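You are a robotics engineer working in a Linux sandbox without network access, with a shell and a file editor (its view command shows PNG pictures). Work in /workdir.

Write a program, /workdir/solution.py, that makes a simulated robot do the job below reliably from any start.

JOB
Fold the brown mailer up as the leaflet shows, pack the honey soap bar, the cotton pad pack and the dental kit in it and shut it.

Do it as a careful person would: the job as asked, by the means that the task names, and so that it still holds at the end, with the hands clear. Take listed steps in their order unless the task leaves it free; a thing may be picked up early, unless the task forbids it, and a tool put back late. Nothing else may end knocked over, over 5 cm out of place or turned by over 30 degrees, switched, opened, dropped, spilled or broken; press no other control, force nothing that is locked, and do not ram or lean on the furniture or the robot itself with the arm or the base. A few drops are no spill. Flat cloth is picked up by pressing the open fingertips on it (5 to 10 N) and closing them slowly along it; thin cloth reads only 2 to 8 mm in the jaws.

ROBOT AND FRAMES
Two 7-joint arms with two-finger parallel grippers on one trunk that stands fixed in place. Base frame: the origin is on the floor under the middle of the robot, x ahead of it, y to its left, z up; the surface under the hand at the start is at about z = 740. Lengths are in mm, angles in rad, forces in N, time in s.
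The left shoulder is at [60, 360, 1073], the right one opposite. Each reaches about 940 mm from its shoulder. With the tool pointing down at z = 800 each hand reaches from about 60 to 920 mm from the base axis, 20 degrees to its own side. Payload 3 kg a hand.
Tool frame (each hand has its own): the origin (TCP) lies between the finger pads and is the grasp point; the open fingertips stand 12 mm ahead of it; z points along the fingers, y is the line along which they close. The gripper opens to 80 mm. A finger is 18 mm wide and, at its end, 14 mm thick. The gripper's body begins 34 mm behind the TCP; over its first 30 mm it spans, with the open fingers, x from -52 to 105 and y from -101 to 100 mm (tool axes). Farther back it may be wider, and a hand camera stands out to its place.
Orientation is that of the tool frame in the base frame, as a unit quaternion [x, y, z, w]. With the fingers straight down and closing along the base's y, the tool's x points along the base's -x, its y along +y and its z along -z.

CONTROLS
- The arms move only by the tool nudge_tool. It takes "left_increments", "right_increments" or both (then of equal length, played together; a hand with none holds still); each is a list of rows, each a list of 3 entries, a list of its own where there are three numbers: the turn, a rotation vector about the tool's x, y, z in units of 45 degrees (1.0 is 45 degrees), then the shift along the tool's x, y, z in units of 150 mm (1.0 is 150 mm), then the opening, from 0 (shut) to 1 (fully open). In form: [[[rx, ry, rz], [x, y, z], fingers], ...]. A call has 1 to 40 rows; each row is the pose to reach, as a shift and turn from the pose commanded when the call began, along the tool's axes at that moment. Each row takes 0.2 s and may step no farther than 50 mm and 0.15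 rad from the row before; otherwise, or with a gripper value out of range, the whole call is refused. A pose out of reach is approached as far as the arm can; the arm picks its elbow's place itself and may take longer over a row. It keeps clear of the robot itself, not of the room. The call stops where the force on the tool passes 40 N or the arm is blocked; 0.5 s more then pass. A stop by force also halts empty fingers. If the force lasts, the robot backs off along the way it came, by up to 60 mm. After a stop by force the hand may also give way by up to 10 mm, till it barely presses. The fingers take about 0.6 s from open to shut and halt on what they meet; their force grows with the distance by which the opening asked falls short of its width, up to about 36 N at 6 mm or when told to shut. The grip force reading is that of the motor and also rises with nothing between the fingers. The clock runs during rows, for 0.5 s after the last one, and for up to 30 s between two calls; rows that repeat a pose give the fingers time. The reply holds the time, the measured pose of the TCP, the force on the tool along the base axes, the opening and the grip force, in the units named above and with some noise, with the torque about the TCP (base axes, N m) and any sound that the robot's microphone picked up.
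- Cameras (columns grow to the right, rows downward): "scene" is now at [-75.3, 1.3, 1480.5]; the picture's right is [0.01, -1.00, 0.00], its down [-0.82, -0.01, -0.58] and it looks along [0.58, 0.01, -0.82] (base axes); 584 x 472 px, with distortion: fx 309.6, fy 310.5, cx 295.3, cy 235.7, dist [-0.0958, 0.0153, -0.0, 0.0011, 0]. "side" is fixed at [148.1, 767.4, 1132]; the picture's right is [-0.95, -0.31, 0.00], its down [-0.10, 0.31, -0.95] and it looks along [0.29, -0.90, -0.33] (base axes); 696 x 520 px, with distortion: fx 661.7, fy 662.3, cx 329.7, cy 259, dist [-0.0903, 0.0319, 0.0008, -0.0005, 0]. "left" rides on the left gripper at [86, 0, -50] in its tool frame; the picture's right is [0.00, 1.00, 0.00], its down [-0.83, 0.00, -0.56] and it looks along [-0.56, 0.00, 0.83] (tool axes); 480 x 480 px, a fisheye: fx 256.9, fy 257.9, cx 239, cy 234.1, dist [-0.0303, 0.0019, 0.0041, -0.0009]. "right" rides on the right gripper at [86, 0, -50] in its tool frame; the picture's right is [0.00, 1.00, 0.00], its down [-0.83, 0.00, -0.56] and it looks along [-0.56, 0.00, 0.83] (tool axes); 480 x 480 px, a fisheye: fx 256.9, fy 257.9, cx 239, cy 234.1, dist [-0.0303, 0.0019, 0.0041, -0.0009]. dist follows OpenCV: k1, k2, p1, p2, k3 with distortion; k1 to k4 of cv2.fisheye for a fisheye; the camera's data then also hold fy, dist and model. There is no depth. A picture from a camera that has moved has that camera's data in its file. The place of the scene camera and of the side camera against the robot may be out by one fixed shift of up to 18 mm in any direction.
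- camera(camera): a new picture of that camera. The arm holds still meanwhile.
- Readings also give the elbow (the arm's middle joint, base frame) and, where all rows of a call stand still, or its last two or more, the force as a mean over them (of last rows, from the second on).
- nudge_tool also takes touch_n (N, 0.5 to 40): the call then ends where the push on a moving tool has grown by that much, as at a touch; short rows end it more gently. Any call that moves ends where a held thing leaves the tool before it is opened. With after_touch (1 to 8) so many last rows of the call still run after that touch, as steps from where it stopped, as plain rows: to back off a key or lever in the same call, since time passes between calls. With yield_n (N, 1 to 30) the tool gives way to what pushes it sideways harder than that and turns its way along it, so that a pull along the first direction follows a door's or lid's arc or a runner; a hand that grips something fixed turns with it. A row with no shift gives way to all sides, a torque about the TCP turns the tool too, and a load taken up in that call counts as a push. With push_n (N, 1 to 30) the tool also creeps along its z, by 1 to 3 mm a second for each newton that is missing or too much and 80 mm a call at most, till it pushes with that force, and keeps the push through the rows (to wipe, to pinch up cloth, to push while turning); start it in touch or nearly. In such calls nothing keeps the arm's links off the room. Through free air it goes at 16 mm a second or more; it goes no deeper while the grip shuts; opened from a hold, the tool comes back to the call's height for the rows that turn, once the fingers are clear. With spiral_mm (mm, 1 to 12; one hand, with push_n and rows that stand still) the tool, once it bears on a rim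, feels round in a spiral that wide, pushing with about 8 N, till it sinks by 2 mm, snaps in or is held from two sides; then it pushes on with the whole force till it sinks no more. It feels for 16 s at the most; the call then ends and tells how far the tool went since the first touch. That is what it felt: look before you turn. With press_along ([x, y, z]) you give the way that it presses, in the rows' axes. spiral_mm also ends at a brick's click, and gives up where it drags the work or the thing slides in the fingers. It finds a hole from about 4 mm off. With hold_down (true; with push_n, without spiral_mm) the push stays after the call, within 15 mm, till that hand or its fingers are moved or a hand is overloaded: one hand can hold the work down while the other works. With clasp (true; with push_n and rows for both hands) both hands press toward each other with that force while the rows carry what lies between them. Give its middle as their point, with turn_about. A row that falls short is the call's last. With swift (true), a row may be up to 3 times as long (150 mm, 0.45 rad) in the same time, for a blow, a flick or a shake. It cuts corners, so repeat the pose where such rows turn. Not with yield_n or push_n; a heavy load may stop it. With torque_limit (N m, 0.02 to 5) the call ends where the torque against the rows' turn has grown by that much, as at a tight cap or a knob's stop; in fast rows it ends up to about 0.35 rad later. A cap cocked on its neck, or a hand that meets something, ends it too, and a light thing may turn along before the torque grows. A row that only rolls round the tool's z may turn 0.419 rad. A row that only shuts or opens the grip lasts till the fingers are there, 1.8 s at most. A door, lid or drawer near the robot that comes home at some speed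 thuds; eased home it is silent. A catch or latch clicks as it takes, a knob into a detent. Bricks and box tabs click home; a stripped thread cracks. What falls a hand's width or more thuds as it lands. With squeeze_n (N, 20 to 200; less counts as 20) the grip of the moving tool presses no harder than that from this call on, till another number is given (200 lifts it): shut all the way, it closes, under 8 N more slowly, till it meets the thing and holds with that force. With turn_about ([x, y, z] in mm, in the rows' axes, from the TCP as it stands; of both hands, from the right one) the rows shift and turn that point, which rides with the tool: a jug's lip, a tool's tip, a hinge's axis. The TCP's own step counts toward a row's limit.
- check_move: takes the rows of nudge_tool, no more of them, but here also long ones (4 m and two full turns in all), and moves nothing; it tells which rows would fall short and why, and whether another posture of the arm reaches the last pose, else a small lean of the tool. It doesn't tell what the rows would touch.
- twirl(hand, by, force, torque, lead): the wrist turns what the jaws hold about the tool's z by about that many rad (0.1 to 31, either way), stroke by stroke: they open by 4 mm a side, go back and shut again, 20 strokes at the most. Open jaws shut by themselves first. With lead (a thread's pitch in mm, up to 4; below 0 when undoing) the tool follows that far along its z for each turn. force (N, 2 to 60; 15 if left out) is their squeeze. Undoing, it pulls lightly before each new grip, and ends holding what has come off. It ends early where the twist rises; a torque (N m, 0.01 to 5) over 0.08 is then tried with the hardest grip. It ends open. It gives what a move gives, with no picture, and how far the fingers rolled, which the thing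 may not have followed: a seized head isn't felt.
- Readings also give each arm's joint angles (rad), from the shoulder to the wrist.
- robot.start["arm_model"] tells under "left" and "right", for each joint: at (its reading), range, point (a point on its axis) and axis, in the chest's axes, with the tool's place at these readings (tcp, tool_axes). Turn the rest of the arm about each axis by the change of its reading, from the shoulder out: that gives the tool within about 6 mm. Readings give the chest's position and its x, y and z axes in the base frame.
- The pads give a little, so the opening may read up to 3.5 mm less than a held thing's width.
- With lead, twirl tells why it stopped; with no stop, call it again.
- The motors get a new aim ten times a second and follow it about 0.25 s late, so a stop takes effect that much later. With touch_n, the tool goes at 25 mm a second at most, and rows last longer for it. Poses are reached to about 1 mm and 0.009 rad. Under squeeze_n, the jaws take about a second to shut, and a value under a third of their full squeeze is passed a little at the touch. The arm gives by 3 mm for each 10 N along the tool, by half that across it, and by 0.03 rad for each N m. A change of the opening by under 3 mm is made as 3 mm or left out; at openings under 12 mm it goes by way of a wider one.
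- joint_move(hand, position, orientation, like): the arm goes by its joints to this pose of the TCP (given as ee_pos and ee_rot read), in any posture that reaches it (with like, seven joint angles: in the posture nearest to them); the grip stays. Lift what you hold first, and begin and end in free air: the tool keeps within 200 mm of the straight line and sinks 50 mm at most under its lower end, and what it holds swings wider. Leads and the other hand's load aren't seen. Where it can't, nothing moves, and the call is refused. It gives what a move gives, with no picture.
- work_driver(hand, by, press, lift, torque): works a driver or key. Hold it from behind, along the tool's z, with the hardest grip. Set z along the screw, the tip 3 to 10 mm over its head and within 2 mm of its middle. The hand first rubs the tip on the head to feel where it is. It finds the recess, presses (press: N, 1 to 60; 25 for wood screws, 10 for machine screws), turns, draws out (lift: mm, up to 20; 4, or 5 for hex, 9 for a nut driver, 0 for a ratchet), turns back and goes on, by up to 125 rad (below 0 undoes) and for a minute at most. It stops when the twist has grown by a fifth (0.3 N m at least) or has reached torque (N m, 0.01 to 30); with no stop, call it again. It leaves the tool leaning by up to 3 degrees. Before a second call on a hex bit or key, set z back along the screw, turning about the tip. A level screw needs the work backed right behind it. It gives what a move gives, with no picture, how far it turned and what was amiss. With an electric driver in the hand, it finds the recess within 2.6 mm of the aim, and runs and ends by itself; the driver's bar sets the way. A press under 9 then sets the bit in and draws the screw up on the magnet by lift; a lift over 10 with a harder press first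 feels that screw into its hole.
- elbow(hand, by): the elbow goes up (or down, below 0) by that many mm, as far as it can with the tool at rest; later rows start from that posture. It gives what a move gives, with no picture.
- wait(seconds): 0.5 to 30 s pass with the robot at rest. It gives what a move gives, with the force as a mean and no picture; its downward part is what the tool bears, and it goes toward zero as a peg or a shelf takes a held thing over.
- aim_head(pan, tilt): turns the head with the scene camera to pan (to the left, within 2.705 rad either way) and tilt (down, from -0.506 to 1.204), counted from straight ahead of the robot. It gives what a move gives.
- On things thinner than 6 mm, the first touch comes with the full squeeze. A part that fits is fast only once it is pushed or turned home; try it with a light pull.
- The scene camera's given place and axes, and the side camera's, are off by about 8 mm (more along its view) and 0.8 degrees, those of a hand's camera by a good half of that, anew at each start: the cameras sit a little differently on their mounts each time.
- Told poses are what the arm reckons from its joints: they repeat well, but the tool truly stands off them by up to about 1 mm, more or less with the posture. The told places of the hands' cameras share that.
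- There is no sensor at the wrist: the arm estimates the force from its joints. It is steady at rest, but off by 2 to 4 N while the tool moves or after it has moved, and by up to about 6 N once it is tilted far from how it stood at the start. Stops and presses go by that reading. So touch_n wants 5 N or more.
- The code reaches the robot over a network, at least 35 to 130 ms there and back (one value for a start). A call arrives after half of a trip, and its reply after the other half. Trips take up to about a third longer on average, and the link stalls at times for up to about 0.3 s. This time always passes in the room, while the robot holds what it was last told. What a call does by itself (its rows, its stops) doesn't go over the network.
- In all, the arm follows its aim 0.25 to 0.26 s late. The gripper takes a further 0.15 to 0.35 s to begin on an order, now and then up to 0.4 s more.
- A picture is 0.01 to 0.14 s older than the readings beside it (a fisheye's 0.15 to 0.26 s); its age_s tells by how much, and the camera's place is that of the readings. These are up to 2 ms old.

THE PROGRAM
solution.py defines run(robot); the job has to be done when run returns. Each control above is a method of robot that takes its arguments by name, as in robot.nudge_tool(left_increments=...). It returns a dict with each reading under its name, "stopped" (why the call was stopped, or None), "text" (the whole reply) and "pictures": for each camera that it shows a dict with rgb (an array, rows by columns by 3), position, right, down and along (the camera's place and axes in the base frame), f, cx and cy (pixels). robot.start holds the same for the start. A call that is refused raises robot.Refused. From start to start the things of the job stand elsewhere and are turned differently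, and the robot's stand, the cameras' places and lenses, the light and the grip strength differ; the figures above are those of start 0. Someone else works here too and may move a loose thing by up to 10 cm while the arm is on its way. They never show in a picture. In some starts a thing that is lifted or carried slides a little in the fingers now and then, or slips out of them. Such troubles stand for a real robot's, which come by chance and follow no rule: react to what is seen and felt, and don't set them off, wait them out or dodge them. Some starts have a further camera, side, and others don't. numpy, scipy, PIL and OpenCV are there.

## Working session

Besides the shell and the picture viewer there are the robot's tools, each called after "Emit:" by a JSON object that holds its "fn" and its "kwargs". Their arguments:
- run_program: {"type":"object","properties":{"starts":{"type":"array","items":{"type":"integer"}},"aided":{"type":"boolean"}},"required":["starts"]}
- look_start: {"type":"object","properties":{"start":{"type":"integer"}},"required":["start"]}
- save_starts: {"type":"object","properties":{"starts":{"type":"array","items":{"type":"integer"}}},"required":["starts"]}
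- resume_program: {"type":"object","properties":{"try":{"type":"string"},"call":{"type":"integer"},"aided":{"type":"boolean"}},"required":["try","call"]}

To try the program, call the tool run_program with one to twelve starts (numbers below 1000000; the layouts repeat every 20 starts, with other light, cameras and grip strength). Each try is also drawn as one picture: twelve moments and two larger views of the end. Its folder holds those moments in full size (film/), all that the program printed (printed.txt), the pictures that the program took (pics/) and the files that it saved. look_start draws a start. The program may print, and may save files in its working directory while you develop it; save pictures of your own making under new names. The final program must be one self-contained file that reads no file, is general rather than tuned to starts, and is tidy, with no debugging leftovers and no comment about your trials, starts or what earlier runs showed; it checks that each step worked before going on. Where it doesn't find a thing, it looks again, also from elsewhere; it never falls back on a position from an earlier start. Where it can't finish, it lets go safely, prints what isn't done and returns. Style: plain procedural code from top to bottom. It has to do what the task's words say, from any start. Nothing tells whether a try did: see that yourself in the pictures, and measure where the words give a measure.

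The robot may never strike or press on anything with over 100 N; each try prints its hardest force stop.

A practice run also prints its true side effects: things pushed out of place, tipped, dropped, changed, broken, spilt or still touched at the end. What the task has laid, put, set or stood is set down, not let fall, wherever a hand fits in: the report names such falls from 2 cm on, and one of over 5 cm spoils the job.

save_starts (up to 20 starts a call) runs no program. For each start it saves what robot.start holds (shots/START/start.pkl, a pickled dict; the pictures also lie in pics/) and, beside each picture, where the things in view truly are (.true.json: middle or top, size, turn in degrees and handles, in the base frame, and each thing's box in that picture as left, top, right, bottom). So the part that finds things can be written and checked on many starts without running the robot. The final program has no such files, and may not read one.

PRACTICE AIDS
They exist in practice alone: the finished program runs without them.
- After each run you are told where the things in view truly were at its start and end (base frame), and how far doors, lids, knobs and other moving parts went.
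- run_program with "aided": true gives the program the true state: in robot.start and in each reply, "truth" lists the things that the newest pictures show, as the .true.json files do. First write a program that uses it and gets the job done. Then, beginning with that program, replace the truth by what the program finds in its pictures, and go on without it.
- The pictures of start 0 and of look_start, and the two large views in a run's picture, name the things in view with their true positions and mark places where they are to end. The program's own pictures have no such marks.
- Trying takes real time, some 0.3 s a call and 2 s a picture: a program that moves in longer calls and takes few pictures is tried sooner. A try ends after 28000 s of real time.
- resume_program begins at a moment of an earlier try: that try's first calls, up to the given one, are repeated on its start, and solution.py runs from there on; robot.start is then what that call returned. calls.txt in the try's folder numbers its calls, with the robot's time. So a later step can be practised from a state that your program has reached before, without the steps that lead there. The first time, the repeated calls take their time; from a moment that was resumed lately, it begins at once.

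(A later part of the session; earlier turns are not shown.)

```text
truly, parts that move: brown mailer right front ear turns from 90 (shut) to 0 (open) degrees: -0 at the start, -0 to 158.1 on the way, 89.5 at the end; brown mailer right outer wall turns from 90 (shut) to 0 (open) degrees: -0 at the start, -0.1 to 90.3 on the way, 89.6 at the end; brown mailer front wall turns from 90 (shut) to 0 (open) degrees: 0 at the start, -37.2 to 118.8 on the way, 89.4 at the end; brown mailer right wall top turns from 90 (shut) to 0 (open) degrees: 0 at the start, 0 to 97.7 on the way, 88.7 at the end; brown mailer right inner wall turns from 90 (shut) to 0 (open) degrees: 0 at the start, 0 to 109.8 on the way, 90.6 at the end; brown mailer right back ear turns from 90 (shut) to 0 (open) degrees: 0 at the start, 0 to 158.9 on the way, 89.5 at the end; brown mailer back wall turns from 90 (shut) to 0 (open) degrees: -0 at the start, -0 to 137.8 on the way, 90.9 at the end; brown mailer left front ear turns from 90 (shut) to 0 (open) degrees: -0 at the start, -0 to 160.3 on the way, 89.5 at the end
Broken off (pack the cotton pad pack): the cotton pad pack is not where it was.
The mailer is folded, packed and shut.

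start 217: the program ran to its end; ended at 889 s after 331 calls; force stops 0; side effects: none; picture: runs/094_start217/film.png
truly, at the start (base frame, mm): brown mailer middle [493.0, -246.0, 741.0], turned -80.0 degrees; honey soap bar middle [609.0, 173.0, 753.0], turned 116.0 degrees; brown mailer inside top [497.0, -245.0, 743.0], turned -80.0 degrees; cotton pad pack middle [529.0, 151.0, 752.0], turned 109.0 degrees; dental kit middle [457.0, 131.0, 752.0], turned 103.0 degrees; welcome goods tray middle [537.0, 153.0, 744.0], turned 106.0 degrees; brown mailer right back ear middle [600.0, -350.0, 741.0], turned to 0.0 degrees (shut 90.0, open 0.0); brown mailer right lid wing middle [687.0, -326.0, 741.0], turned to 0.0 degrees (shut 90.0, open 0.0); brown mailer back wall middle [582.0, -231.0, 741.0], turned to -0.0 degrees (shut 90.0, open 0.0); brown mailer right outer wall middle [514.0, -375.0, 741.0], turned to -0.0 degrees (shut 90.0, open 0.0); brown mailer right wall top middle [520.0, -410.0, 741.0], turned to 0.0 degrees (shut 90.0, open 0.0); brown mailer lid middle [669.0, -216.0, 741.0], turned to -0.0 degrees (shut 90.0, open 0.0); brown mailer right inner wall middle [526.0, -445.0, 741.0], turned to 0.0 degrees (shut 90.0, open 0.0); brown mailer right front ear middle [425.0, -379.0, 741.0], turned to -0.0 degrees (shut 90.0, open 0.0); brown mailer tuck flap middle [752.0, -202.0, 741.0], turned to -0.0 degrees (shut 90.0, open 0.0); brown mailer front wall middle [404.0, -261.0, 741.0], turned to 0.0 degrees (shut 90.0, open 0.0)
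truly, at the end (base frame, mm): brown mailer middle [425.0, -119.0, 741.0], turned -86.0 degrees; honey soap bar middle [454.0, -79.0, 752.0], turned 95.0 degrees; brown mailer inside top [429.0, -118.0, 743.0], turned -86.0 degrees; cotton pad pack middle [458.0, -156.0, 751.0], turned 95.0 degrees; dental kit middle [415.0, -115.0, 751.0], turned 94.0 degrees; brown mailer left wall top middle [417.0, -24.0, 807.0], turned to 87.4 degrees (shut 90.0, open 0.0); brown mailer right wall top middle [432.0, -214.0, 807.0], turned to 90.0 degrees (shut 90.0, open 0.0); brown mailer left outer wall middle [417.0, -21.0, 774.0], turned to 89.6 degrees (shut 90.0, open 0.0); brown mailer right front ear middle [400.0, -216.0, 773.0], turned to 89.5 degrees (shut 90.0, open 0.0); brown mailer right outer wall middle [432.0, -217.0, 774.0], turned to 89.6 degrees (shut 90.0, open 0.0); brown mailer left lid wing middle [419.0, -33.0, 780.0], turned to 92.7 degrees (shut 90.0, open 0.0); brown mailer right lid wing middle [433.0, -204.0, 780.0], turned to 92.5 degrees (shut 90.0, open 0.0); brown mailer left inner wall middle [418.0, -28.0, 775.0], turned to 92.0 degrees (shut 90.0, open 0.0); brown mailer left front ear middle [385.0, -27.0, 773.0], turned to 89.6 degrees (shut 90.0, open 0.0); brown mailer right inner wall middle [432.0, -210.0, 775.0], turned to 89.3 degrees (shut 90.0, open 0.0); brown mailer left back ear middle [448.0, -22.0, 772.0], turned to 89.5 degrees (shut 90.0, open 0.0)
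truly, parts that move: brown mailer right back ear turns from 90 (shut) to 0 (open) degrees: 0 at the start, 0 to 159.5 on the way, 89.5 at the end; brown mailer right lid wing turns from 90 (shut) to 0 (open) degrees: 0 at the start, -0.8 to 156 on the way, 92.5 at the end; brown mailer back wall turns from 90 (shut) to 0 (open) degrees: -0 at the start, -0 to 137.8 on the way, 91 at the end; brown mailer right outer wall turns from 90 (shut) to 0 (open) degrees: -0 at the start, -0.1 to 90.3 on the way, 89.6 at the end; brown mailer right wall top turns from 90 (shut) to 0 (open) degrees: 0 at the start, 0 to 98.1 on the way, 90 at the end; brown mailer lid turns from 90 (shut) to 0 (open) degrees: -0 at the start, -72.9 to 91.3 on the way, 91.3 at the end; brown mailer right inner wall turns from 90 (shut) to 0 (open) degrees: 0 at the start, 0 to 104.7 on the way, 89.3 at the end; brown mailer right front ear turns from 90 (shut) to 0 (open) degrees: -0 at the start, -0 to 159.8 on the way, 89.5 at the end
The mailer is folded, packed and shut.

start 218: the program ran to its end; ended at 925 s after 354 calls; force stops 0; side effects: none; picture: runs/094_start218/film.png
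truly, at the start (base frame, mm): brown mailer middle [505.0, -161.0, 741.0], turned -86.0 degrees; honey soap bar middle [500.0, 195.0, 753.0], turned -99.0 degrees; brown mailer inside top [509.0, -160.0, 743.0], turned -86.0 degrees; cotton pad pack middle [578.0, 167.0, 752.0], turned -106.0 degrees; dental kit middle [648.0, 143.0, 752.0], turned -112.0 degrees; welcome goods tray middle [571.0, 170.0, 744.0], turned -109.0 degrees; brown mailer back wall middle [595.0, -154.0, 741.0], turned to -0.0 degrees (shut 90.0, open 0.0); brown mailer right back ear middle [603.0, -274.0, 741.0], turned to 0.0 degrees (shut 90.0, open 0.0); brown mailer right outer wall middle [515.0, -291.0, 741.0], turned to -0.0 degrees (shut 90.0, open 0.0); brown mailer right wall top middle [518.0, -327.0, 741.0], turned to 0.0 degrees (shut 90.0, open 0.0); brown mailer front wall middle [416.0, -167.0, 741.0], turned to 0.0 degrees (shut 90.0, open 0.0); brown mailer right front ear middle [426.0, -287.0, 741.0], turned to -0.0 degrees (shut 90.0, open 0.0); brown mailer lid middle [683.0, -147.0, 741.0], turned to -0.0 degrees (shut 90.0, open 0.0); brown mailer right lid wing middle [692.0, -258.0, 741.0], turned to 0.0 degrees (shut 90.0, open 0.0); brown mailer right inner wall middle [521.0, -362.0, 741.0], turned to 0.0 degrees (shut 90.0, open 0.0); brown mailer left back ear middle [584.0, -34.0, 741.0], turned to 0.0 degrees (shut 90.0, open 0.0)
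truly, at the end (base frame, mm): brown mailer middle [425.0, -119.0, 741.0], turned -86.0 degrees; honey soap bar middle [448.0, -78.0, 752.0], turned -86.0 degrees; brown mailer inside top [429.0, -119.0, 743.0], turned -86.0 degrees; cotton pad pack middle [460.0, -158.0, 751.0], turned -86.0 degrees; dental kit middle [414.0, -116.0, 751.0], turned -85.0 degrees; brown mailer left wall top middle [418.0, -24.0, 807.0], turned to 88.9 degrees (shut 90.0, open 0.0); brown mailer right wall top middle [432.0, -214.0, 807.0], turned to 89.9 degrees (shut 90.0, open 0.0); brown mailer left outer wall middle [418.0, -21.0, 774.0], turned to 89.6 degrees (shut 90.0, open 0.0); brown mailer right front ear middle [400.0, -216.0, 773.0], turned to 89.5 degrees (shut 90.0, open 0.0); brown mailer right outer wall middle [432.0, -217.0, 774.0], turned to 89.6 degrees (shut 90.0, open 0.0); brown mailer left lid wing middle [420.0, -34.0, 780.0], turned to 93.5 degrees (shut 90.0, open 0.0); brown mailer right lid wing middle [432.0, -205.0, 780.0], turned to 91.2 degrees (shut 90.0, open 0.0); brown mailer left inner wall middle [418.0, -28.0, 775.0], turned to 90.5 degrees (shut 90.0, open 0.0); brown mailer left front ear middle [386.0, -27.0, 773.0], turned to 89.5 degrees (shut 90.0, open 0.0); brown mailer right inner wall middle [431.0, -210.0, 775.0], turned to 89.5 degrees (shut 90.0, open 0.0); brown mailer left back ear middle [449.0, -22.0, 772.0], turned to 89.5 degrees (shut 90.0, open 0.0)
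truly, parts that move: brown mailer back wall turns from 90 (shut) to 0 (open) degrees: -0 at the start, -0 to 137.7 on the way, 91.1 at the end; brown mailer right back ear turns from 90 (shut) to 0 (open) degrees: 0 at the start, 0 to 161.1 on the way, 89.5 at the end; brown mailer right outer wall turns from 90 (shut) to 0 (open) degrees: -0 at the start, -0.1 to 90.2 on the way, 89.6 at the end; brown mailer right wall top turns from 90 (shut) to 0 (open) degrees: 0 at the start, 0 to 98 on the way, 89.9 at the end; brown mailer front wall turns from 90 (shut) to 0 (open) degrees: 0 at the start, -37.3 to 119.2 on the way, 89.3 at the end; brown mailer right front ear turns from 90 (shut) to 0 (open) degrees: -0 at the start, -0 to 158 on the way, 89.5 at the end; brown mailer lid turns from 90 (shut) to 0 (open) degrees: -0 at the start, -72.6 to 91.3 on the way, 91.3 at the end; brown mailer right lid wing turns from 90 (shut) to 0 (open) degrees: 0 at the start, -1.1 to 153.7 on the way, 91.2 at the end
Broken off (pack the honey soap bar): stopped in row 4 (left hand): the held thing left the tool; the commanded pose is now the measured one.
The mailer is folded, packed and shut.

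start 219: the program ran to its end; ended at 922 s after 345 calls; force stops 0; side effects: none; picture: runs/094_start219/film.png
truly, at the start (base frame, mm): brown mailer middle [499.0, -199.0, 741.0], turned -103.0 degrees; honey soap bar middle [498.0, 248.0, 753.0], turned -173.0 degrees; brown mailer inside top [503.0, -200.0, 743.0], turned -103.0 degrees; cotton pad pack middle [494.0, 166.0, 752.0], turned -179.0 degrees; dental kit middle [491.0, 92.0, 752.0], turned 175.0 degrees; welcome goods tray middle [494.0, 174.0, 744.0], turned 177.0 degrees; brown mailer back wall middle [587.0, -219.0, 741.0], turned to -0.0 degrees (shut 90.0, open 0.0); brown mailer front wall middle [411.0, -179.0, 741.0], turned to 0.0 degrees (shut 90.0, open 0.0); brown mailer right outer wall middle [470.0, -327.0, 741.0], turned to -0.0 degrees (shut 90.0, open 0.0); brown mailer right back ear middle [559.0, -336.0, 741.0], turned to 0.0 degrees (shut 90.0, open 0.0); brown mailer right front ear middle [386.0, -297.0, 741.0], turned to -0.0 degrees (shut 90.0, open 0.0); brown mailer left outer wall middle [528.0, -71.0, 741.0], turned to -0.0 degrees (shut 90.0, open 0.0); brown mailer right wall top middle [462.0, -362.0, 741.0], turned to 0.0 degrees (shut 90.0, open 0.0); brown mailer left back ear middle [612.0, -101.0, 741.0], turned to 0.0 degrees (shut 90.0, open 0.0); brown mailer lid middle [673.0, -239.0, 741.0], turned to -0.0 degrees (shut 90.0, open 0.0); brown mailer left front ear middle [439.0, -62.0, 741.0], turned to -0.0 degrees (shut 90.0, open 0.0)
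truly, at the end (base frame, mm): brown mailer middle [429.0, -119.0, 741.0], turned -86.0 degrees; honey soap bar middle [458.0, -80.0, 752.0], turned -85.0 degrees; brown mailer inside top [433.0, -118.0, 743.0], turned -86.0 degrees; cotton pad pack middle [461.0, -159.0, 751.0], turned -87.0 degrees; dental kit middle [419.0, -118.0, 751.0], turned -86.0 degrees; brown mailer left wall top middle [423.0, -24.0, 807.0], turned to 88.5 degrees (shut 90.0, open 0.0); brown mailer right wall top middle [435.0, -214.0, 807.0], turned to 85.9 degrees (shut 90.0, open 0.0); brown mailer left outer wall middle [422.0, -20.0, 774.0], turned to 89.6 degrees (shut 90.0, open 0.0); brown mailer right front ear middle [403.0, -216.0, 773.0], turned to 89.5 degrees (shut 90.0, open 0.0); brown mailer right outer wall middle [436.0, -217.0, 774.0], turned to 89.6 degrees (shut 90.0, open 0.0); brown mailer left lid wing middle [424.0, -34.0, 780.0], turned to 94.5 degrees (shut 90.0, open 0.0); brown mailer right lid wing middle [436.0, -205.0, 780.0], turned to 91.2 degrees (shut 90.0, open 0.0); brown mailer left front ear middle [390.0, -26.0, 773.0], turned to 89.6 degrees (shut 90.0, open 0.0); brown mailer left inner wall middle [423.0, -27.0, 775.0], turned to 90.8 degrees (shut 90.0, open 0.0); brown mailer right inner wall middle [435.0, -210.0, 775.0], turned to 93.5 degrees (shut 90.0, open 0.0); brown mailer left back ear middle [454.0, -22.0, 772.0], turned to 89.5 degrees (shut 90.0, open 0.0)
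truly, parts that move: brown mailer back wall turns from 90 (shut) to 0 (open) degrees: -0 at the start, -0 to 137.5 on the way, 91.1 at the end; brown mailer front wall turns from 90 (shut) to 0 (open) degrees: 0 at the start, -35.9 to 118.8 on the way, 89.3 at the end; brown mailer right outer wall turns from 90 (shut) to 0 (open) degrees: -0 at the start, -0 to 90.4 on the way, 89.6 at the end; brown mailer right back ear turns from 90 (shut) to 0 (open) degrees: 0 at the start, 0 to 158.1 on the way, 89.5 at the end; brown mailer right front ear turns from 90 (shut) to 0 (open) degrees: -0 at the start, -0 to 159.4 on the way, 89.5 at the end; brown mailer left outer wall turns from 90 (shut) to 0 (open) degrees: -0 at the start, -2.4 to 90.3 on the way, 89.6 at the end; brown mailer right wall top turns from 90 (shut) to 0 (open) degrees: 0 at the start, 0 to 89.1 on the way, 85.9 at the end; brown mailer left back ear turns from 90 (shut) to 0 (open) degrees: 0 at the start, -0.2 to 160.1 on the way, 89.5 at the end
Broken off (pack the honey soap bar): the honey soap bar is not where it was.
The mailer is folded, packed and shut.

start 220: the program ran to its end; ended at 878 s after 331 calls; force stops 0; side effects: none; picture: runs/094_start220/film.png
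truly, at the start (base frame, mm): brown mailer middle [403.0, -194.0, 741.0], turned -76.0 degrees; honey soap bar middle [543.0, 147.0, 753.0], turned 45.0 degrees; brown mailer inside top [407.0, -193.0, 743.0], turned -76.0 degrees; cotton pad pack middle [496.0, 215.0, 752.0], turned 38.0 degrees; dental kit middle [453.0, 276.0, 752.0], turned 32.0 degrees; welcome goods tray middle [500.0, 209.0, 744.0], turned 35.0 degrees; thread tape reel middle [812.0, 407.0, 762.0], turned -90.0 degrees; brown mailer right lid wing middle [604.0, -258.0, 741.0], turned to 0.0 degrees (shut 90.0, open 0.0); thread tape reel middle [810.0, 410.0, 747.0], turned -90.0 degrees; mailer leaflet middle [835.0, -216.0, 873.0], turned -96.0 degrees; brown mailer right back ear middle [519.0, -289.0, 741.0], turned to 0.0 degrees (shut 90.0, open 0.0); brown mailer lid middle [576.0, -150.0, 741.0], turned to -0.0 degrees (shut 90.0, open 0.0); brown mailer tuck flap middle [658.0, -129.0, 741.0], turned to -0.0 degrees (shut 90.0, open 0.0); brown mailer back wall middle [491.0, -172.0, 741.0], turned to -0.0 degrees (shut 90.0, open 0.0); brown mailer right outer wall middle [436.0, -321.0, 741.0], turned to -0.0 degrees (shut 90.0, open 0.0); brown mailer right wall top middle [445.0, -356.0, 741.0], turned to 0.0 degrees (shut 90.0, open 0.0)
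truly, at the end (base frame, mm): brown mailer middle [425.0, -117.0, 741.0], turned -86.0 degrees; honey soap bar middle [451.0, -77.0, 752.0], turned 93.0 degrees; brown mailer inside top [429.0, -116.0, 743.0], turned -86.0 degrees; cotton pad pack middle [453.0, -155.0, 751.0], turned 92.0 degrees; dental kit middle [413.0, -115.0, 751.0], turned 92.0 degrees; brown mailer left wall top middle [419.0, -22.0, 807.0], turned to 88.7 degrees (shut 90.0, open 0.0); brown mailer right wall top middle [432.0, -212.0, 807.0], turned to 82.7 degrees (shut 90.0, open 0.0); brown mailer left outer wall middle [419.0, -18.0, 774.0], turned to 89.6 degrees (shut 90.0, open 0.0); brown mailer right front ear middle [399.0, -214.0, 773.0], turned to 89.5 degrees (shut 90.0, open 0.0); brown mailer right outer wall middle [432.0, -215.0, 774.0], turned to 89.6 degrees (shut 90.0, open 0.0); brown mailer left lid wing middle [421.0, -31.0, 780.0], turned to 92.9 degrees (shut 90.0, open 0.0); brown mailer right lid wing middle [432.0, -203.0, 780.0], turned to 92.0 degrees (shut 90.0, open 0.0); brown mailer left front ear middle [387.0, -24.0, 773.0], turned to 89.5 degrees (shut 90.0, open 0.0); brown mailer left inner wall middle [420.0, -25.0, 775.0], turned to 90.7 degrees (shut 90.0, open 0.0); brown mailer right inner wall middle [431.0, -208.0, 775.0], turned to 96.6 degrees (shut 90.0, open 0.0); brown mailer left back ear middle [451.0, -20.0, 772.0], turned to 89.5 degrees (shut 90.0, open 0.0)
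truly, parts that move: brown mailer right lid wing turns from 90 (shut) to 0 (open) degrees: 0 at the start, -0.5 to 155.2 on the way, 92 at the end; brown mailer right back ear turns from 90 (shut) to 0 (open) degrees: 0 at the start, 0 to 159.8 on the way, 89.5 at the end; brown mailer lid turns from 90 (shut) to 0 (open) degrees: -0 at the start, -74.4 to 91.3 on the way, 91.3 at the end; brown mailer tuck flap turns from 90 (shut) to 0 (open) degrees: -0 at the start, -1.6 to 121.6 on the way, 88.3 at the end; brown mailer back wall turns from 90 (shut) to 0 (open) degrees: -0 at the start, -0 to 137.4 on the way, 91.1 at the end; brown mailer right outer wall turns from 90 (shut) to 0 (open) degrees: -0 at the start, -0 to 90.4 on the way, 89.6 at the end; brown mailer right wall top turns from 90 (shut) to 0 (open) degrees: 0 at the start, 0 to 88.1 on the way, 82.7 at the end; brown mailer right inner wall turns from 90 (shut) to 0 (open) degrees: 0 at the start, 0 to 110.5 on the way, 96.6 at the end
The mailer is folded, packed and shut.

start 221: the program ran to its end; ended at 905 s after 339 calls; force stops 0; side effects: none; picture: runs/094_start221/film.png
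truly, at the start (base frame, mm): brown mailer middle [409.0, -165.0, 741.0], turned -62.0 degrees; honey soap bar middle [533.0, 259.0, 753.0], turned 152.0 degrees; brown mailer inside top [412.0, -164.0, 743.0], turned -62.0 degrees; cotton pad pack middle [482.0, 194.0, 752.0], turned 145.0 degrees; dental kit middle [436.0, 135.0, 752.0], turned 139.0 degrees; welcome goods tray middle [487.0, 200.0, 744.0], turned 142.0 degrees; brown mailer left lid wing middle [515.0, 16.0, 741.0], turned to 0.0 degrees (shut 90.0, open 0.0); brown mailer right back ear middle [543.0, -231.0, 741.0], turned to 0.0 degrees (shut 90.0, open 0.0); brown mailer back wall middle [488.0, -124.0, 741.0], turned to -0.0 degrees (shut 90.0, open 0.0); brown mailer right lid wing middle [619.0, -181.0, 741.0], turned to 0.0 degrees (shut 90.0, open 0.0); brown mailer lid middle [567.0, -83.0, 741.0], turned to -0.0 degrees (shut 90.0, open 0.0); brown mailer right outer wall middle [469.0, -281.0, 741.0], turned to -0.0 degrees (shut 90.0, open 0.0); brown mailer right wall top middle [486.0, -313.0, 741.0], turned to 0.0 degrees (shut 90.0, open 0.0); brown mailer left back ear middle [431.0, -18.0, 741.0], turned to 0.0 degrees (shut 90.0, open 0.0); brown mailer right inner wall middle [503.0, -344.0, 741.0], turned to 0.0 degrees (shut 90.0, open 0.0); brown mailer tuck flap middle [642.0, -43.0, 741.0], turned to -0.0 degrees (shut 90.0, open 0.0)
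truly, at the end (base frame, mm): brown mailer middle [429.0, -118.0, 741.0], turned -86.0 degrees; honey soap bar middle [458.0, -83.0, 752.0], turned -86.0 degrees; brown mailer inside top [433.0, -118.0, 743.0], turned -86.0 degrees; cotton pad pack middle [463.0, -158.0, 751.0], turned -86.0 degrees; dental kit middle [421.0, -107.0, 751.0], turned -85.0 degrees; brown mailer left wall top middle [422.0, -23.0, 807.0], turned to 88.9 degrees (shut 90.0, open 0.0); brown mailer right wall top middle [437.0, -213.0, 807.0], turned to 89.8 degrees (shut 90.0, open 0.0); brown mailer right front ear middle [405.0, -215.0, 773.0], turned to 89.5 degrees (shut 90.0, open 0.0); brown mailer left outer wall middle [422.0, -20.0, 774.0], turned to 89.6 degrees (shut 90.0, open 0.0); brown mailer right outer wall middle [437.0, -216.0, 774.0], turned to 89.6 degrees (shut 90.0, open 0.0); brown mailer left lid wing middle [424.0, -32.0, 780.0], turned to 92.5 degrees (shut 90.0, open 0.0); brown mailer right lid wing middle [437.0, -204.0, 780.0], turned to 92.7 degrees (shut 90.0, open 0.0); brown mailer left front ear middle [390.0, -26.0, 773.0], turned to 89.5 degrees (shut 90.0, open 0.0); brown mailer left inner wall middle [422.0, -27.0, 775.0], turned to 90.4 degrees (shut 90.0, open 0.0); brown mailer right inner wall middle [437.0, -209.0, 775.0], turned to 89.6 degrees (shut 90.0, open 0.0); brown mailer left back ear middle [453.0, -21.0, 772.0], turned to 89.5 degrees (shut 90.0, open 0.0)
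truly, parts that move: brown mailer left lid wing turns from 90 (shut) to 0 (open) degrees: 0 at the start, -0.9 to 156.3 on the way, 92.5 at the end; brown mailer right back ear turns from 90 (shut) to 0 (open) degrees: 0 at the start, 0 to 159.7 on the way, 89.5 at the end; brown mailer back wall turns from 90 (shut) to 0 (open) degrees: -0 at the start, -0 to 137.7 on the way, 91 at the end; brown mailer right lid wing turns from 90 (shut) to 0 (open) degrees: 0 at the start, -0.9 to 156.3 on the way, 92.7 at the end; brown mailer lid turns from 90 (shut) to 0 (open) degrees: -0 at the start, -73.8 to 91.4 on the way, 91.4 at the end; brown mailer right outer wall turns from 90 (shut) to 0 (open) degrees: -0 at the start, -0 to 90.1 on the way, 89.6 at the end; brown mailer right wall top turns from 90 (shut) to 0 (open) degrees: 0 at the start, 0 to 98.1 on the way, 89.8 at the end; brown mailer left back ear turns from 90 (shut) to 0 (open) degrees: 0 at the start, -0.4 to 157.4 on the way, 89.5 at the end
The mailer is folded, packed and shut.

start 230: the program ran to its end; ended at 913 s after 338 calls; force stops 0; side effects: none; picture: runs/094_start230/film.png
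truly, at the start (base frame, mm): brown mailer middle [471.0, -48.0, 741.0], turned -88.0 degrees; honey soap bar middle [558.0, 297.0, 753.0], turned 99.0 degrees; brown mailer inside top [475.0, -48.0, 743.0], turned -88.0 degrees; cotton pad pack middle [475.0, 299.0, 752.0], turned 92.0 degrees; dental kit middle [401.0, 301.0, 752.0], turned 86.0 degrees; brown mailer right lid wing middle [653.0, -154.0, 741.0], turned to 0.0 degrees (shut 90.0, open 0.0); brown mailer lid middle [650.0, -43.0, 741.0], turned to -0.0 degrees (shut 90.0, open 0.0); brown mailer right back ear middle [563.0, -166.0, 741.0], turned to 0.0 degrees (shut 90.0, open 0.0); brown mailer tuck flap middle [734.0, -41.0, 741.0], turned to -0.0 degrees (shut 90.0, open 0.0); brown mailer back wall middle [561.0, -45.0, 741.0], turned to -0.0 degrees (shut 90.0, open 0.0); mailer leaflet middle [913.0, -124.0, 873.0], turned -74.0 degrees; welcome goods tray middle [483.0, 299.0, 744.0], turned 89.0 degrees; brown mailer right outer wall middle [475.0, -179.0, 741.0], turned to -0.0 degrees (shut 90.0, open 0.0); brown mailer left lid wing middle [647.0, 68.0, 741.0], turned to 0.0 degrees (shut 90.0, open 0.0); brown mailer right wall top middle [476.0, -215.0, 741.0], turned to 0.0 degrees (shut 90.0, open 0.0); brown mailer right inner wall middle [477.0, -250.0, 741.0], turned to 0.0 degrees (shut 90.0, open 0.0)
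truly, at the end (base frame, mm): brown mailer middle [425.0, -131.0, 741.0], turned -86.0 degrees; honey soap bar middle [453.0, -88.0, 752.0], turned 95.0 degrees; brown mailer inside top [429.0, -131.0, 743.0], turned -86.0 degrees; cotton pad pack middle [455.0, -168.0, 751.0], turned 93.0 degrees; dental kit middle [415.0, -128.0, 751.0], turned 93.0 degrees; brown mailer left wall top middle [418.0, -36.0, 807.0], turned to 82.0 degrees (shut 90.0, open 0.0); brown mailer right wall top middle [431.0, -226.0, 807.0], turned to 82.2 degrees (shut 90.0, open 0.0); brown mailer left outer wall middle [418.0, -33.0, 774.0], turned to 89.6 degrees (shut 90.0, open 0.0); brown mailer left lid wing middle [420.0, -45.0, 780.0], turned to 92.1 degrees (shut 90.0, open 0.0); brown mailer right front ear middle [398.0, -228.0, 773.0], turned to 89.5 degrees (shut 90.0, open 0.0); brown mailer left inner wall middle [419.0, -40.0, 775.0], turned to 97.3 degrees (shut 90.0, open 0.0); brown mailer right outer wall middle [431.0, -229.0, 774.0], turned to 89.6 degrees (shut 90.0, open 0.0); brown mailer left front ear middle [386.0, -38.0, 773.0], turned to 89.5 degrees (shut 90.0, open 0.0); brown mailer right lid wing middle [431.0, -217.0, 780.0], turned to 91.7 degrees (shut 90.0, open 0.0); brown mailer right inner wall middle [430.0, -222.0, 775.0], turned to 97.2 degrees (shut 90.0, open 0.0); brown mailer left back ear middle [450.0, -34.0, 772.0], turned to 89.5 degrees (shut 90.0, open 0.0)
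truly, parts that move: brown mailer right lid wing turns from 90 (shut) to 0 (open) degrees: 0 at the start, -0.8 to 154.6 on the way, 91.7 at the end; brown mailer lid turns from 90 (shut) to 0 (open) degrees: -0 at the start, -72.6 to 91.2 on the way, 91.2 at the end; brown mailer right back ear turns from 90 (shut) to 0 (open) degrees: 0 at the start, 0 to 161.1 on the way, 89.5 at the end; brown mailer tuck flap turns from 90 (shut) to 0 (open) degrees: -0 at the start, -0 to 119.9 on the way, 88.4 at the end; brown mailer back wall turns from 90 (shut) to 0 (open) degrees: -0 at the start, -0 to 137.6 on the way, 91.1 at the end; brown mailer right outer wall turns from 90 (shut) to 0 (open) degrees: -0 at the start, -0 to 90.3 on the way, 89.6 at the end; brown mailer left lid wing turns from 90 (shut) to 0 (open) degrees: 0 at the start, -1.4 to 155.4 on the way, 92.1 at the end; brown mailer right wall top turns from 90 (shut) to 0 (open) degrees: 0 at the start, 0 to 96.9 on the way, 82.2 at the end
Broken off (pack the cotton pad pack): the cotton pad pack is not where it was.
The mailer is folded, packed and shut.

start 234: the program ran to its end; ended at 892 s after 337 calls; force stops 0; side effects: none; picture: runs/094_start234/film.png
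truly, at the start (base frame, mm): brown mailer middle [459.0, -182.0, 741.0], turned -101.0 degrees; honey soap bar middle [459.0, 252.0, 753.0], turned -118.0 degrees; brown mailer inside top [462.0, -183.0, 743.0], turned -101.0 degrees; cotton pad pack middle [525.0, 201.0, 752.0], turned -124.0 degrees; dental kit middle [583.0, 156.0, 752.0], turned -130.0 degrees; brown mailer back wall middle [547.0, -200.0, 741.0], turned to -0.0 degrees (shut 90.0, open 0.0); brown mailer left back ear middle [569.0, -81.0, 741.0], turned to 0.0 degrees (shut 90.0, open 0.0); brown mailer left outer wall middle [484.0, -54.0, 741.0], turned to -0.0 degrees (shut 90.0, open 0.0); brown mailer front wall middle [371.0, -165.0, 741.0], turned to 0.0 degrees (shut 90.0, open 0.0); brown mailer lid middle [634.0, -217.0, 741.0], turned to -0.0 degrees (shut 90.0, open 0.0); brown mailer right back ear middle [522.0, -318.0, 741.0], turned to 0.0 degrees (shut 90.0, open 0.0); brown mailer right outer wall middle [433.0, -311.0, 741.0], turned to -0.0 degrees (shut 90.0, open 0.0); brown mailer left wall top middle [491.0, -18.0, 741.0], turned to 0.0 degrees (shut 90.0, open 0.0); brown mailer left front ear middle [395.0, -47.0, 741.0], turned to -0.0 degrees (shut 90.0, open 0.0); brown mailer left lid wing middle [655.0, -108.0, 741.0], turned to 0.0 degrees (shut 90.0, open 0.0); brown mailer right front ear middle [348.0, -283.0, 741.0], turned to -0.0 degrees (shut 90.0, open 0.0)
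truly, at the end (base frame, mm): brown mailer middle [424.0, -119.0, 741.0], turned -87.0 degrees; honey soap bar middle [453.0, -79.0, 752.0], turned -86.0 degrees; brown mailer inside top [428.0, -119.0, 743.0], turned -87.0 degrees; cotton pad pack middle [456.0, -156.0, 751.0], turned -88.0 degrees; dental kit middle [409.0, -114.0, 751.0], turned -87.0 degrees; brown mailer left wall top middle [418.0, -24.0, 807.0], turned to 84.1 degrees (shut 90.0, open 0.0); brown mailer right wall top middle [429.0, -214.0, 807.0], turned to 88.2 degrees (shut 90.0, open 0.0); brown mailer right front ear middle [397.0, -216.0, 773.0], turned to 89.5 degrees (shut 90.0, open 0.0); brown mailer left outer wall middle [418.0, -21.0, 774.0], turned to 89.6 degrees (shut 90.0, open 0.0); brown mailer right outer wall middle [429.0, -217.0, 774.0], turned to 89.6 degrees (shut 90.0, open 0.0); brown mailer left lid wing middle [420.0, -33.0, 780.0], turned to 92.6 degrees (shut 90.0, open 0.0); brown mailer right lid wing middle [430.0, -204.0, 780.0], turned to 93.0 degrees (shut 90.0, open 0.0); brown mailer left front ear middle [386.0, -26.0, 773.0], turned to 89.5 degrees (shut 90.0, open 0.0); brown mailer left inner wall middle [419.0, -28.0, 775.0], turned to 95.3 degrees (shut 90.0, open 0.0); brown mailer right inner wall middle [429.0, -210.0, 775.0], turned to 91.2 degrees (shut 90.0, open 0.0); brown mailer left back ear middle [450.0, -22.0, 772.0], turned to 89.5 degrees (shut 90.0, open 0.0)
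truly, parts that move: brown mailer back wall turns from 90 (shut) to 0 (open) degrees: -0 at the start, -0 to 137.4 on the way, 90.9 at the end; brown mailer left back ear turns from 90 (shut) to 0 (open) degrees: 0 at the start, -0.2 to 158.3 on the way, 89.5 at the end; brown mailer left outer wall turns from 90 (shut) to 0 (open) degrees: -0 at the start, -2.3 to 90.3 on the way, 89.6 at the end; brown mailer front wall turns from 90 (shut) to 0 (open) degrees: 0 at the start, -35.5 to 118.6 on the way, 89.4 at the end; brown mailer lid turns from 90 (shut) to 0 (open) degrees: -0 at the start, -74.1 to 91.5 on the way, 91.5 at the end; brown mailer right back ear turns from 90 (shut) to 0 (open) degrees: 0 at the start, 0 to 159.7 on the way, 89.5 at the end; brown mailer right outer wall turns from 90 (shut) to 0 (open) degrees: -0 at the start, -0 to 90.4 on the way, 89.6 at the end; brown mailer left wall top turns from 90 (shut) to 0 (open) degrees: 0 at the start, 0 to 98.1 on the way, 84.1 at the end
The mailer is folded, packed and shut.

start 242: the program ran to its end; ended at 887 s after 337 calls; force stops 0; side effects: none; picture: runs/094_start242/film.png
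truly, at the start (base frame, mm): brown mailer middle [403.0, -296.0, 741.0], turned -85.0 degrees; honey soap bar middle [514.0, 89.0, 753.0], turned 104.0 degrees; brown mailer inside top [407.0, -296.0, 743.0], turned -85.0 degrees; cotton pad pack middle [431.0, 82.0, 752.0], turned 98.0 degrees; dental kit middle [357.0, 77.0, 752.0], turned 92.0 degrees; brown mailer right back ear middle [502.0, -408.0, 741.0], turned to 0.0 degrees (shut 90.0, open 0.0); brown mailer right lid wing middle [591.0, -390.0, 741.0], turned to 0.0 degrees (shut 90.0, open 0.0); brown mailer right wall top middle [418.0, -463.0, 741.0], turned to 0.0 degrees (shut 90.0, open 0.0); brown mailer right outer wall middle [415.0, -427.0, 741.0], turned to -0.0 degrees (shut 90.0, open 0.0); brown mailer right inner wall middle [422.0, -498.0, 741.0], turned to 0.0 degrees (shut 90.0, open 0.0); brown mailer back wall middle [492.0, -288.0, 741.0], turned to -0.0 degrees (shut 90.0, open 0.0); welcome goods tray middle [439.0, 83.0, 744.0], turned 94.0 degrees; brown mailer lid middle [580.0, -280.0, 741.0], turned to -0.0 degrees (shut 90.0, open 0.0); brown mailer right front ear middle [326.0, -425.0, 741.0], turned to -0.0 degrees (shut 90.0, open 0.0); brown mailer tuck flap middle [665.0, -272.0, 741.0], turned to -0.0 degrees (shut 90.0, open 0.0); brown mailer front wall middle [313.0, -305.0, 741.0], turned to 0.0 degrees (shut 90.0, open 0.0)
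truly, at the end (base frame, mm): brown mailer middle [429.0, -126.0, 741.0], turned -88.0 degrees; honey soap bar middle [460.0, -88.0, 752.0], turned 93.0 degrees; brown mailer inside top [433.0, -126.0, 743.0], turned -88.0 degrees; cotton pad pack middle [463.0, -166.0, 751.0], turned 93.0 degrees; dental kit middle [421.0, -124.0, 751.0], turned 92.0 degrees; brown mailer left wall top middle [425.0, -31.0, 807.0], turned to 86.0 degrees (shut 90.0, open 0.0); brown mailer right wall top middle [433.0, -221.0, 807.0], turned to 88.2 degrees (shut 90.0, open 0.0); welcome goods tray middle [439.0, 83.0, 744.0], turned 94.0 degrees; brown mailer left outer wall middle [425.0, -28.0, 774.0], turned to 89.6 degrees (shut 90.0, open 0.0); brown mailer right outer wall middle [433.0, -225.0, 774.0], turned to 89.6 degrees (shut 90.0, open 0.0); brown mailer right front ear middle [401.0, -223.0, 773.0], turned to 89.5 degrees (shut 90.0, open 0.0); brown mailer left lid wing middle [427.0, -40.0, 780.0], turned to 92.6 degrees (shut 90.0, open 0.0); brown mailer left front ear middle [393.0, -32.0, 773.0], turned to 89.5 degrees (shut 90.0, open 0.0); brown mailer right lid wing middle [434.0, -213.0, 780.0], turned to 91.3 degrees (shut 90.0, open 0.0); brown mailer left inner wall middle [426.0, -35.0, 775.0], turned to 93.4 degrees (shut 90.0, open 0.0); brown mailer right inner wall middle [433.0, -218.0, 775.0], turned to 91.2 degrees (shut 90.0, open 0.0)
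truly, parts that move: brown mailer right back ear turns from 90 (shut) to 0 (open) degrees: 0 at the start, 0 to 159.1 on the way, 89.5 at the end; brown mailer right lid wing turns from 90 (shut) to 0 (open) degrees: 0 at the start, -0.6 to 154.4 on the way, 91.3 at the end; brown mailer right wall top turns from 90 (shut) to 0 (open) degrees: 0 at the start, 0 to 97.8 on the way, 88.2 at the end; brown mailer right outer wall turns from 90 (shut) to 0 (open) degrees: -0 at the start, -0 to 90.4 on the way, 89.6 at the end; brown mailer right inner wall turns from 90 (shut) to 0 (open) degrees: 0 at the start, 0 to 111.6 on the way, 91.2 at the end; brown mailer back wall turns from 90 (shut) to 0 (open) degrees: -0 at the start, -0 to 137.7 on the way, 91.1 at the end; brown mailer lid turns from 90 (shut) to 0 (open) degrees: -0 at the start, -74.3 to 91.3 on the way, 91.3 at the end; brown mailer right front ear turns from 90 (shut) to 0 (open) degrees: -0 at the start, -0 to 159.8 on the way, 89.5 at the end
The mailer is folded, packed and shut.

start 249: the program ran to its end; ended at 930 s after 351 calls; force stops 0; side effects: none; picture: runs/094_start249/film.png
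truly, at the start (base frame, mm): brown mailer middle [530.0, -153.0, 741.0], turned -162.0 degrees; honey soap bar middle [510.0, 265.0, 753.0], turned 152.0 degrees; brown mailer inside top [531.0, -157.0, 743.0], turned -162.0 degrees; cotton pad pack middle [459.0, 199.0, 752.0], turned 145.0 degrees; dental kit middle [414.0, 141.0, 752.0], turned 140.0 degrees; brown mailer back wall middle [558.0, -239.0, 741.0], turned to -0.0 degrees (shut 90.0, open 0.0); brown mailer right outer wall middle [405.0, -194.0, 741.0], turned to -0.0 degrees (shut 90.0, open 0.0); welcome goods tray middle [464.0, 206.0, 744.0], turned 142.0 degrees; brown mailer right back ear middle [443.0, -275.0, 741.0], turned to 0.0 degrees (shut 90.0, open 0.0); brown mailer right wall top middle [371.0, -205.0, 741.0], turned to 0.0 degrees (shut 90.0, open 0.0); brown mailer front wall middle [502.0, -68.0, 741.0], turned to 0.0 degrees (shut 90.0, open 0.0); brown mailer right front ear middle [388.0, -106.0, 741.0], turned to -0.0 degrees (shut 90.0, open 0.0); brown mailer lid middle [585.0, -323.0, 741.0], turned to -0.0 degrees (shut 90.0, open 0.0); brown mailer right inner wall middle [338.0, -216.0, 741.0], turned to 0.0 degrees (shut 90.0, open 0.0); brown mailer right lid wing middle [480.0, -357.0, 741.0], turned to 0.0 degrees (shut 90.0, open 0.0); brown mailer left back ear middle [672.0, -200.0, 741.0], turned to 0.0 degrees (shut 90.0, open 0.0)
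truly, at the end (base frame, mm): brown mailer middle [427.0, -116.0, 741.0], turned -86.0 degrees; honey soap bar middle [452.0, -76.0, 752.0], turned -85.0 degrees; brown mailer inside top [431.0, -116.0, 743.0], turned -86.0 degrees; cotton pad pack middle [462.0, -153.0, 751.0], turned -85.0 degrees; dental kit middle [419.0, -115.0, 751.0], turned -85.0 degrees; brown mailer left wall top middle [420.0, -21.0, 807.0], turned to 88.9 degrees (shut 90.0, open 0.0); brown mailer right wall top middle [435.0, -211.0, 807.0], turned to 89.4 degrees (shut 90.0, open 0.0); brown mailer left outer wall middle [420.0, -18.0, 774.0], turned to 89.6 degrees (shut 90.0, open 0.0); brown mailer right front ear middle [402.0, -214.0, 773.0], turned to 89.5 degrees (shut 90.0, open 0.0); brown mailer right outer wall middle [435.0, -215.0, 774.0], turned to 89.6 degrees (shut 90.0, open 0.0); brown mailer left lid wing middle [422.0, -31.0, 780.0], turned to 92.8 degrees (shut 90.0, open 0.0); brown mailer right lid wing middle [435.0, -202.0, 780.0], turned to 91.6 degrees (shut 90.0, open 0.0); brown mailer left inner wall middle [420.0, -25.0, 775.0], turned to 90.5 degrees (shut 90.0, open 0.0); brown mailer left front ear middle [388.0, -24.0, 773.0], turned to 89.5 degrees (shut 90.0, open 0.0); brown mailer right inner wall middle [434.0, -208.0, 775.0], turned to 89.9 degrees (shut 90.0, open 0.0); brown mailer left back ear middle [451.0, -19.0, 772.0], turned to 89.5 degrees (shut 90.0, open 0.0)
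truly, parts that move: brown mailer back wall turns from 90 (shut) to 0 (open) degrees: -0 at the start, -0 to 137.9 on the way, 91.1 at the end; brown mailer right outer wall turns from 90 (shut) to 0 (open) degrees: -0 at the start, -0 to 90.3 on the way, 89.6 at the end; brown mailer right back ear turns from 90 (shut) to 0 (open) degrees: 0 at the start, 0 to 159.9 on the way, 89.5 at the end; brown mailer right wall top turns from 90 (shut) to 0 (open) degrees: 0 at the start, 0 to 93.3 on the way, 89.4 at the end; brown mailer front wall turns from 90 (shut) to 0 (open) degrees: 0 at the start, -37.1 to 120.7 on the way, 89.3 at the end; brown mailer right front ear turns from 90 (shut) to 0 (open) degrees: -0 at the start, -0 to 158.6 on the way, 89.5 at the end; brown mailer lid turns from 90 (shut) to 0 (open) degrees: -0 at the start, -73.7 to 91.3 on the way, 91.3 at the end; brown mailer right inner wall turns from 90 (shut) to 0 (open) degrees: 0 at the start, 0 to 111.8 on the way, 89.9 at the end
The mailer is folded, packed and shut.
```

```bash
cd /workdir && cmp solution.py dev/clean_093.py && echo "solution.py unchanged" && for d in runs/093_start* runs/094_start*; do echo "== $d: $(tr '\n' '|' < $d/printed.txt | cut -c1-330)"; done; ls runs/094_start218; grep -n -i -E "left the tool|thud" runs/094_start218/calls.txt | cut -c1-300
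```

```text
solution.py unchanged
== runs/093_start202: Broken off (slide the mailer within reach): stopped in row 13 (right hand): the force on the tool passed its limit at 40 N (the readings are from after the stop); the commanded pose is now the measured one.|The mailer is folded, packed and shut.|
== runs/093_start203: Broken off (crease the left side): stopped in row 12 (left hand): the force on the tool passed its limit at 45 N (the readings are from after the stop); the commanded pose is now the measured one.|The mailer is folded, packed and shut.|
== runs/093_start204: The mailer is folded, packed and shut.|
== runs/093_start205: Broken off (pack the dental kit): stopped in row 4 (left hand): the held thing left the tool; the commanded pose is now the measured one.|The mailer is folded, packed and shut.|
== runs/093_start206: The mailer is folded, packed and shut.|
== runs/093_start207: The mailer is folded, packed and shut.|
== runs/093_start208: The mailer is folded, packed and shut.|
== runs/093_start209: The mailer is folded, packed and shut.|
== runs/093_start210: The mailer is folded, packed and shut.|
== runs/093_start211: The mailer is folded, packed and shut.|
== runs/093_start212: Broken off (pack the honey soap bar): stopped in row 6 (left hand): the held thing left the tool; the commanded pose is now the measured one.|The mailer is folded, packed and shut.|
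== runs/093_start214: Broken off (pack the honey soap bar): the honey soap bar is not where it was.|The mailer is folded, packed and shut.|
== runs/094_start213: The mailer is folded, packed and shut.|
== runs/094_start215: The mailer is folded, packed and shut.|
== runs/094_start216: Broken off (pack the cotton pad pack): the cotton pad pack is not where it was.|The mailer is folded, packed and shut.|
== runs/094_start217: The mailer is folded, packed and shut.|
== runs/094_start218: Broken off (pack the honey soap bar): stopped in row 4 (left hand): the held thing left the tool; the commanded pose is now the measured one.|The mailer is folded, packed and shut.|
== runs/094_start219: Broken off (pack the honey soap bar): the honey soap bar is not where it was.|The mailer is folded, packed and shut.|
== runs/094_start220: The mailer is folded, packed and shut.|
== runs/094_start221: The mailer is folded, packed and shut.|
== runs/094_start230: Broken off (pack the cotton pad pack): the cotton pad pack is not where it was.|The mailer is folded, packed and shut.|
== runs/094_start234: The mailer is folded, packed and shut.|
== runs/094_start242: The mailer is folded, packed and shut.|
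== runs/094_start249: The mailer is folded, packed and shut.|
calls.txt
film
film.png
pics
printed.txt
solution.py
```

View /workdir/runs/094_start218/film.png

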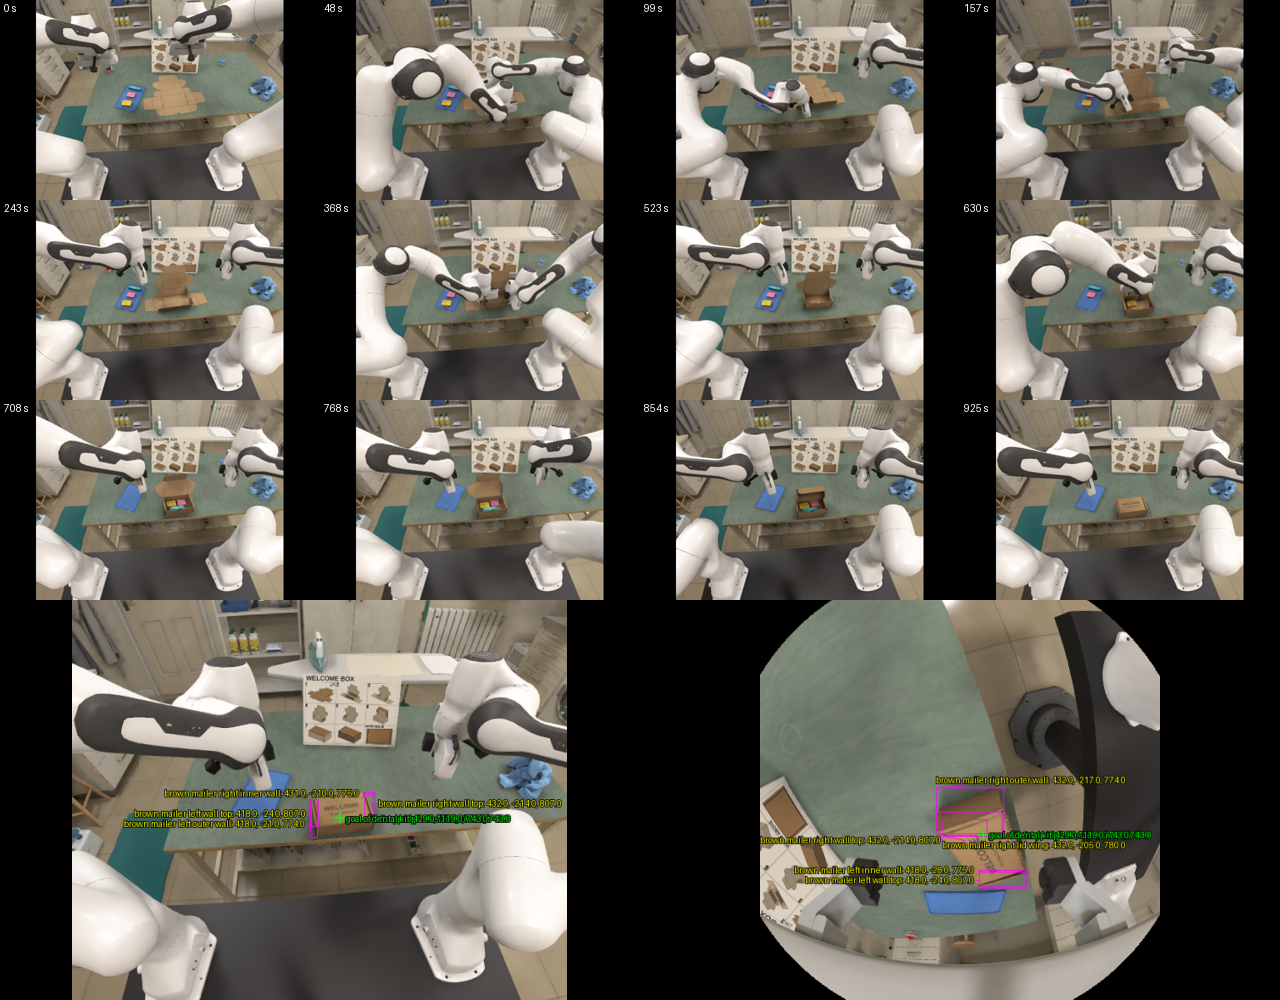

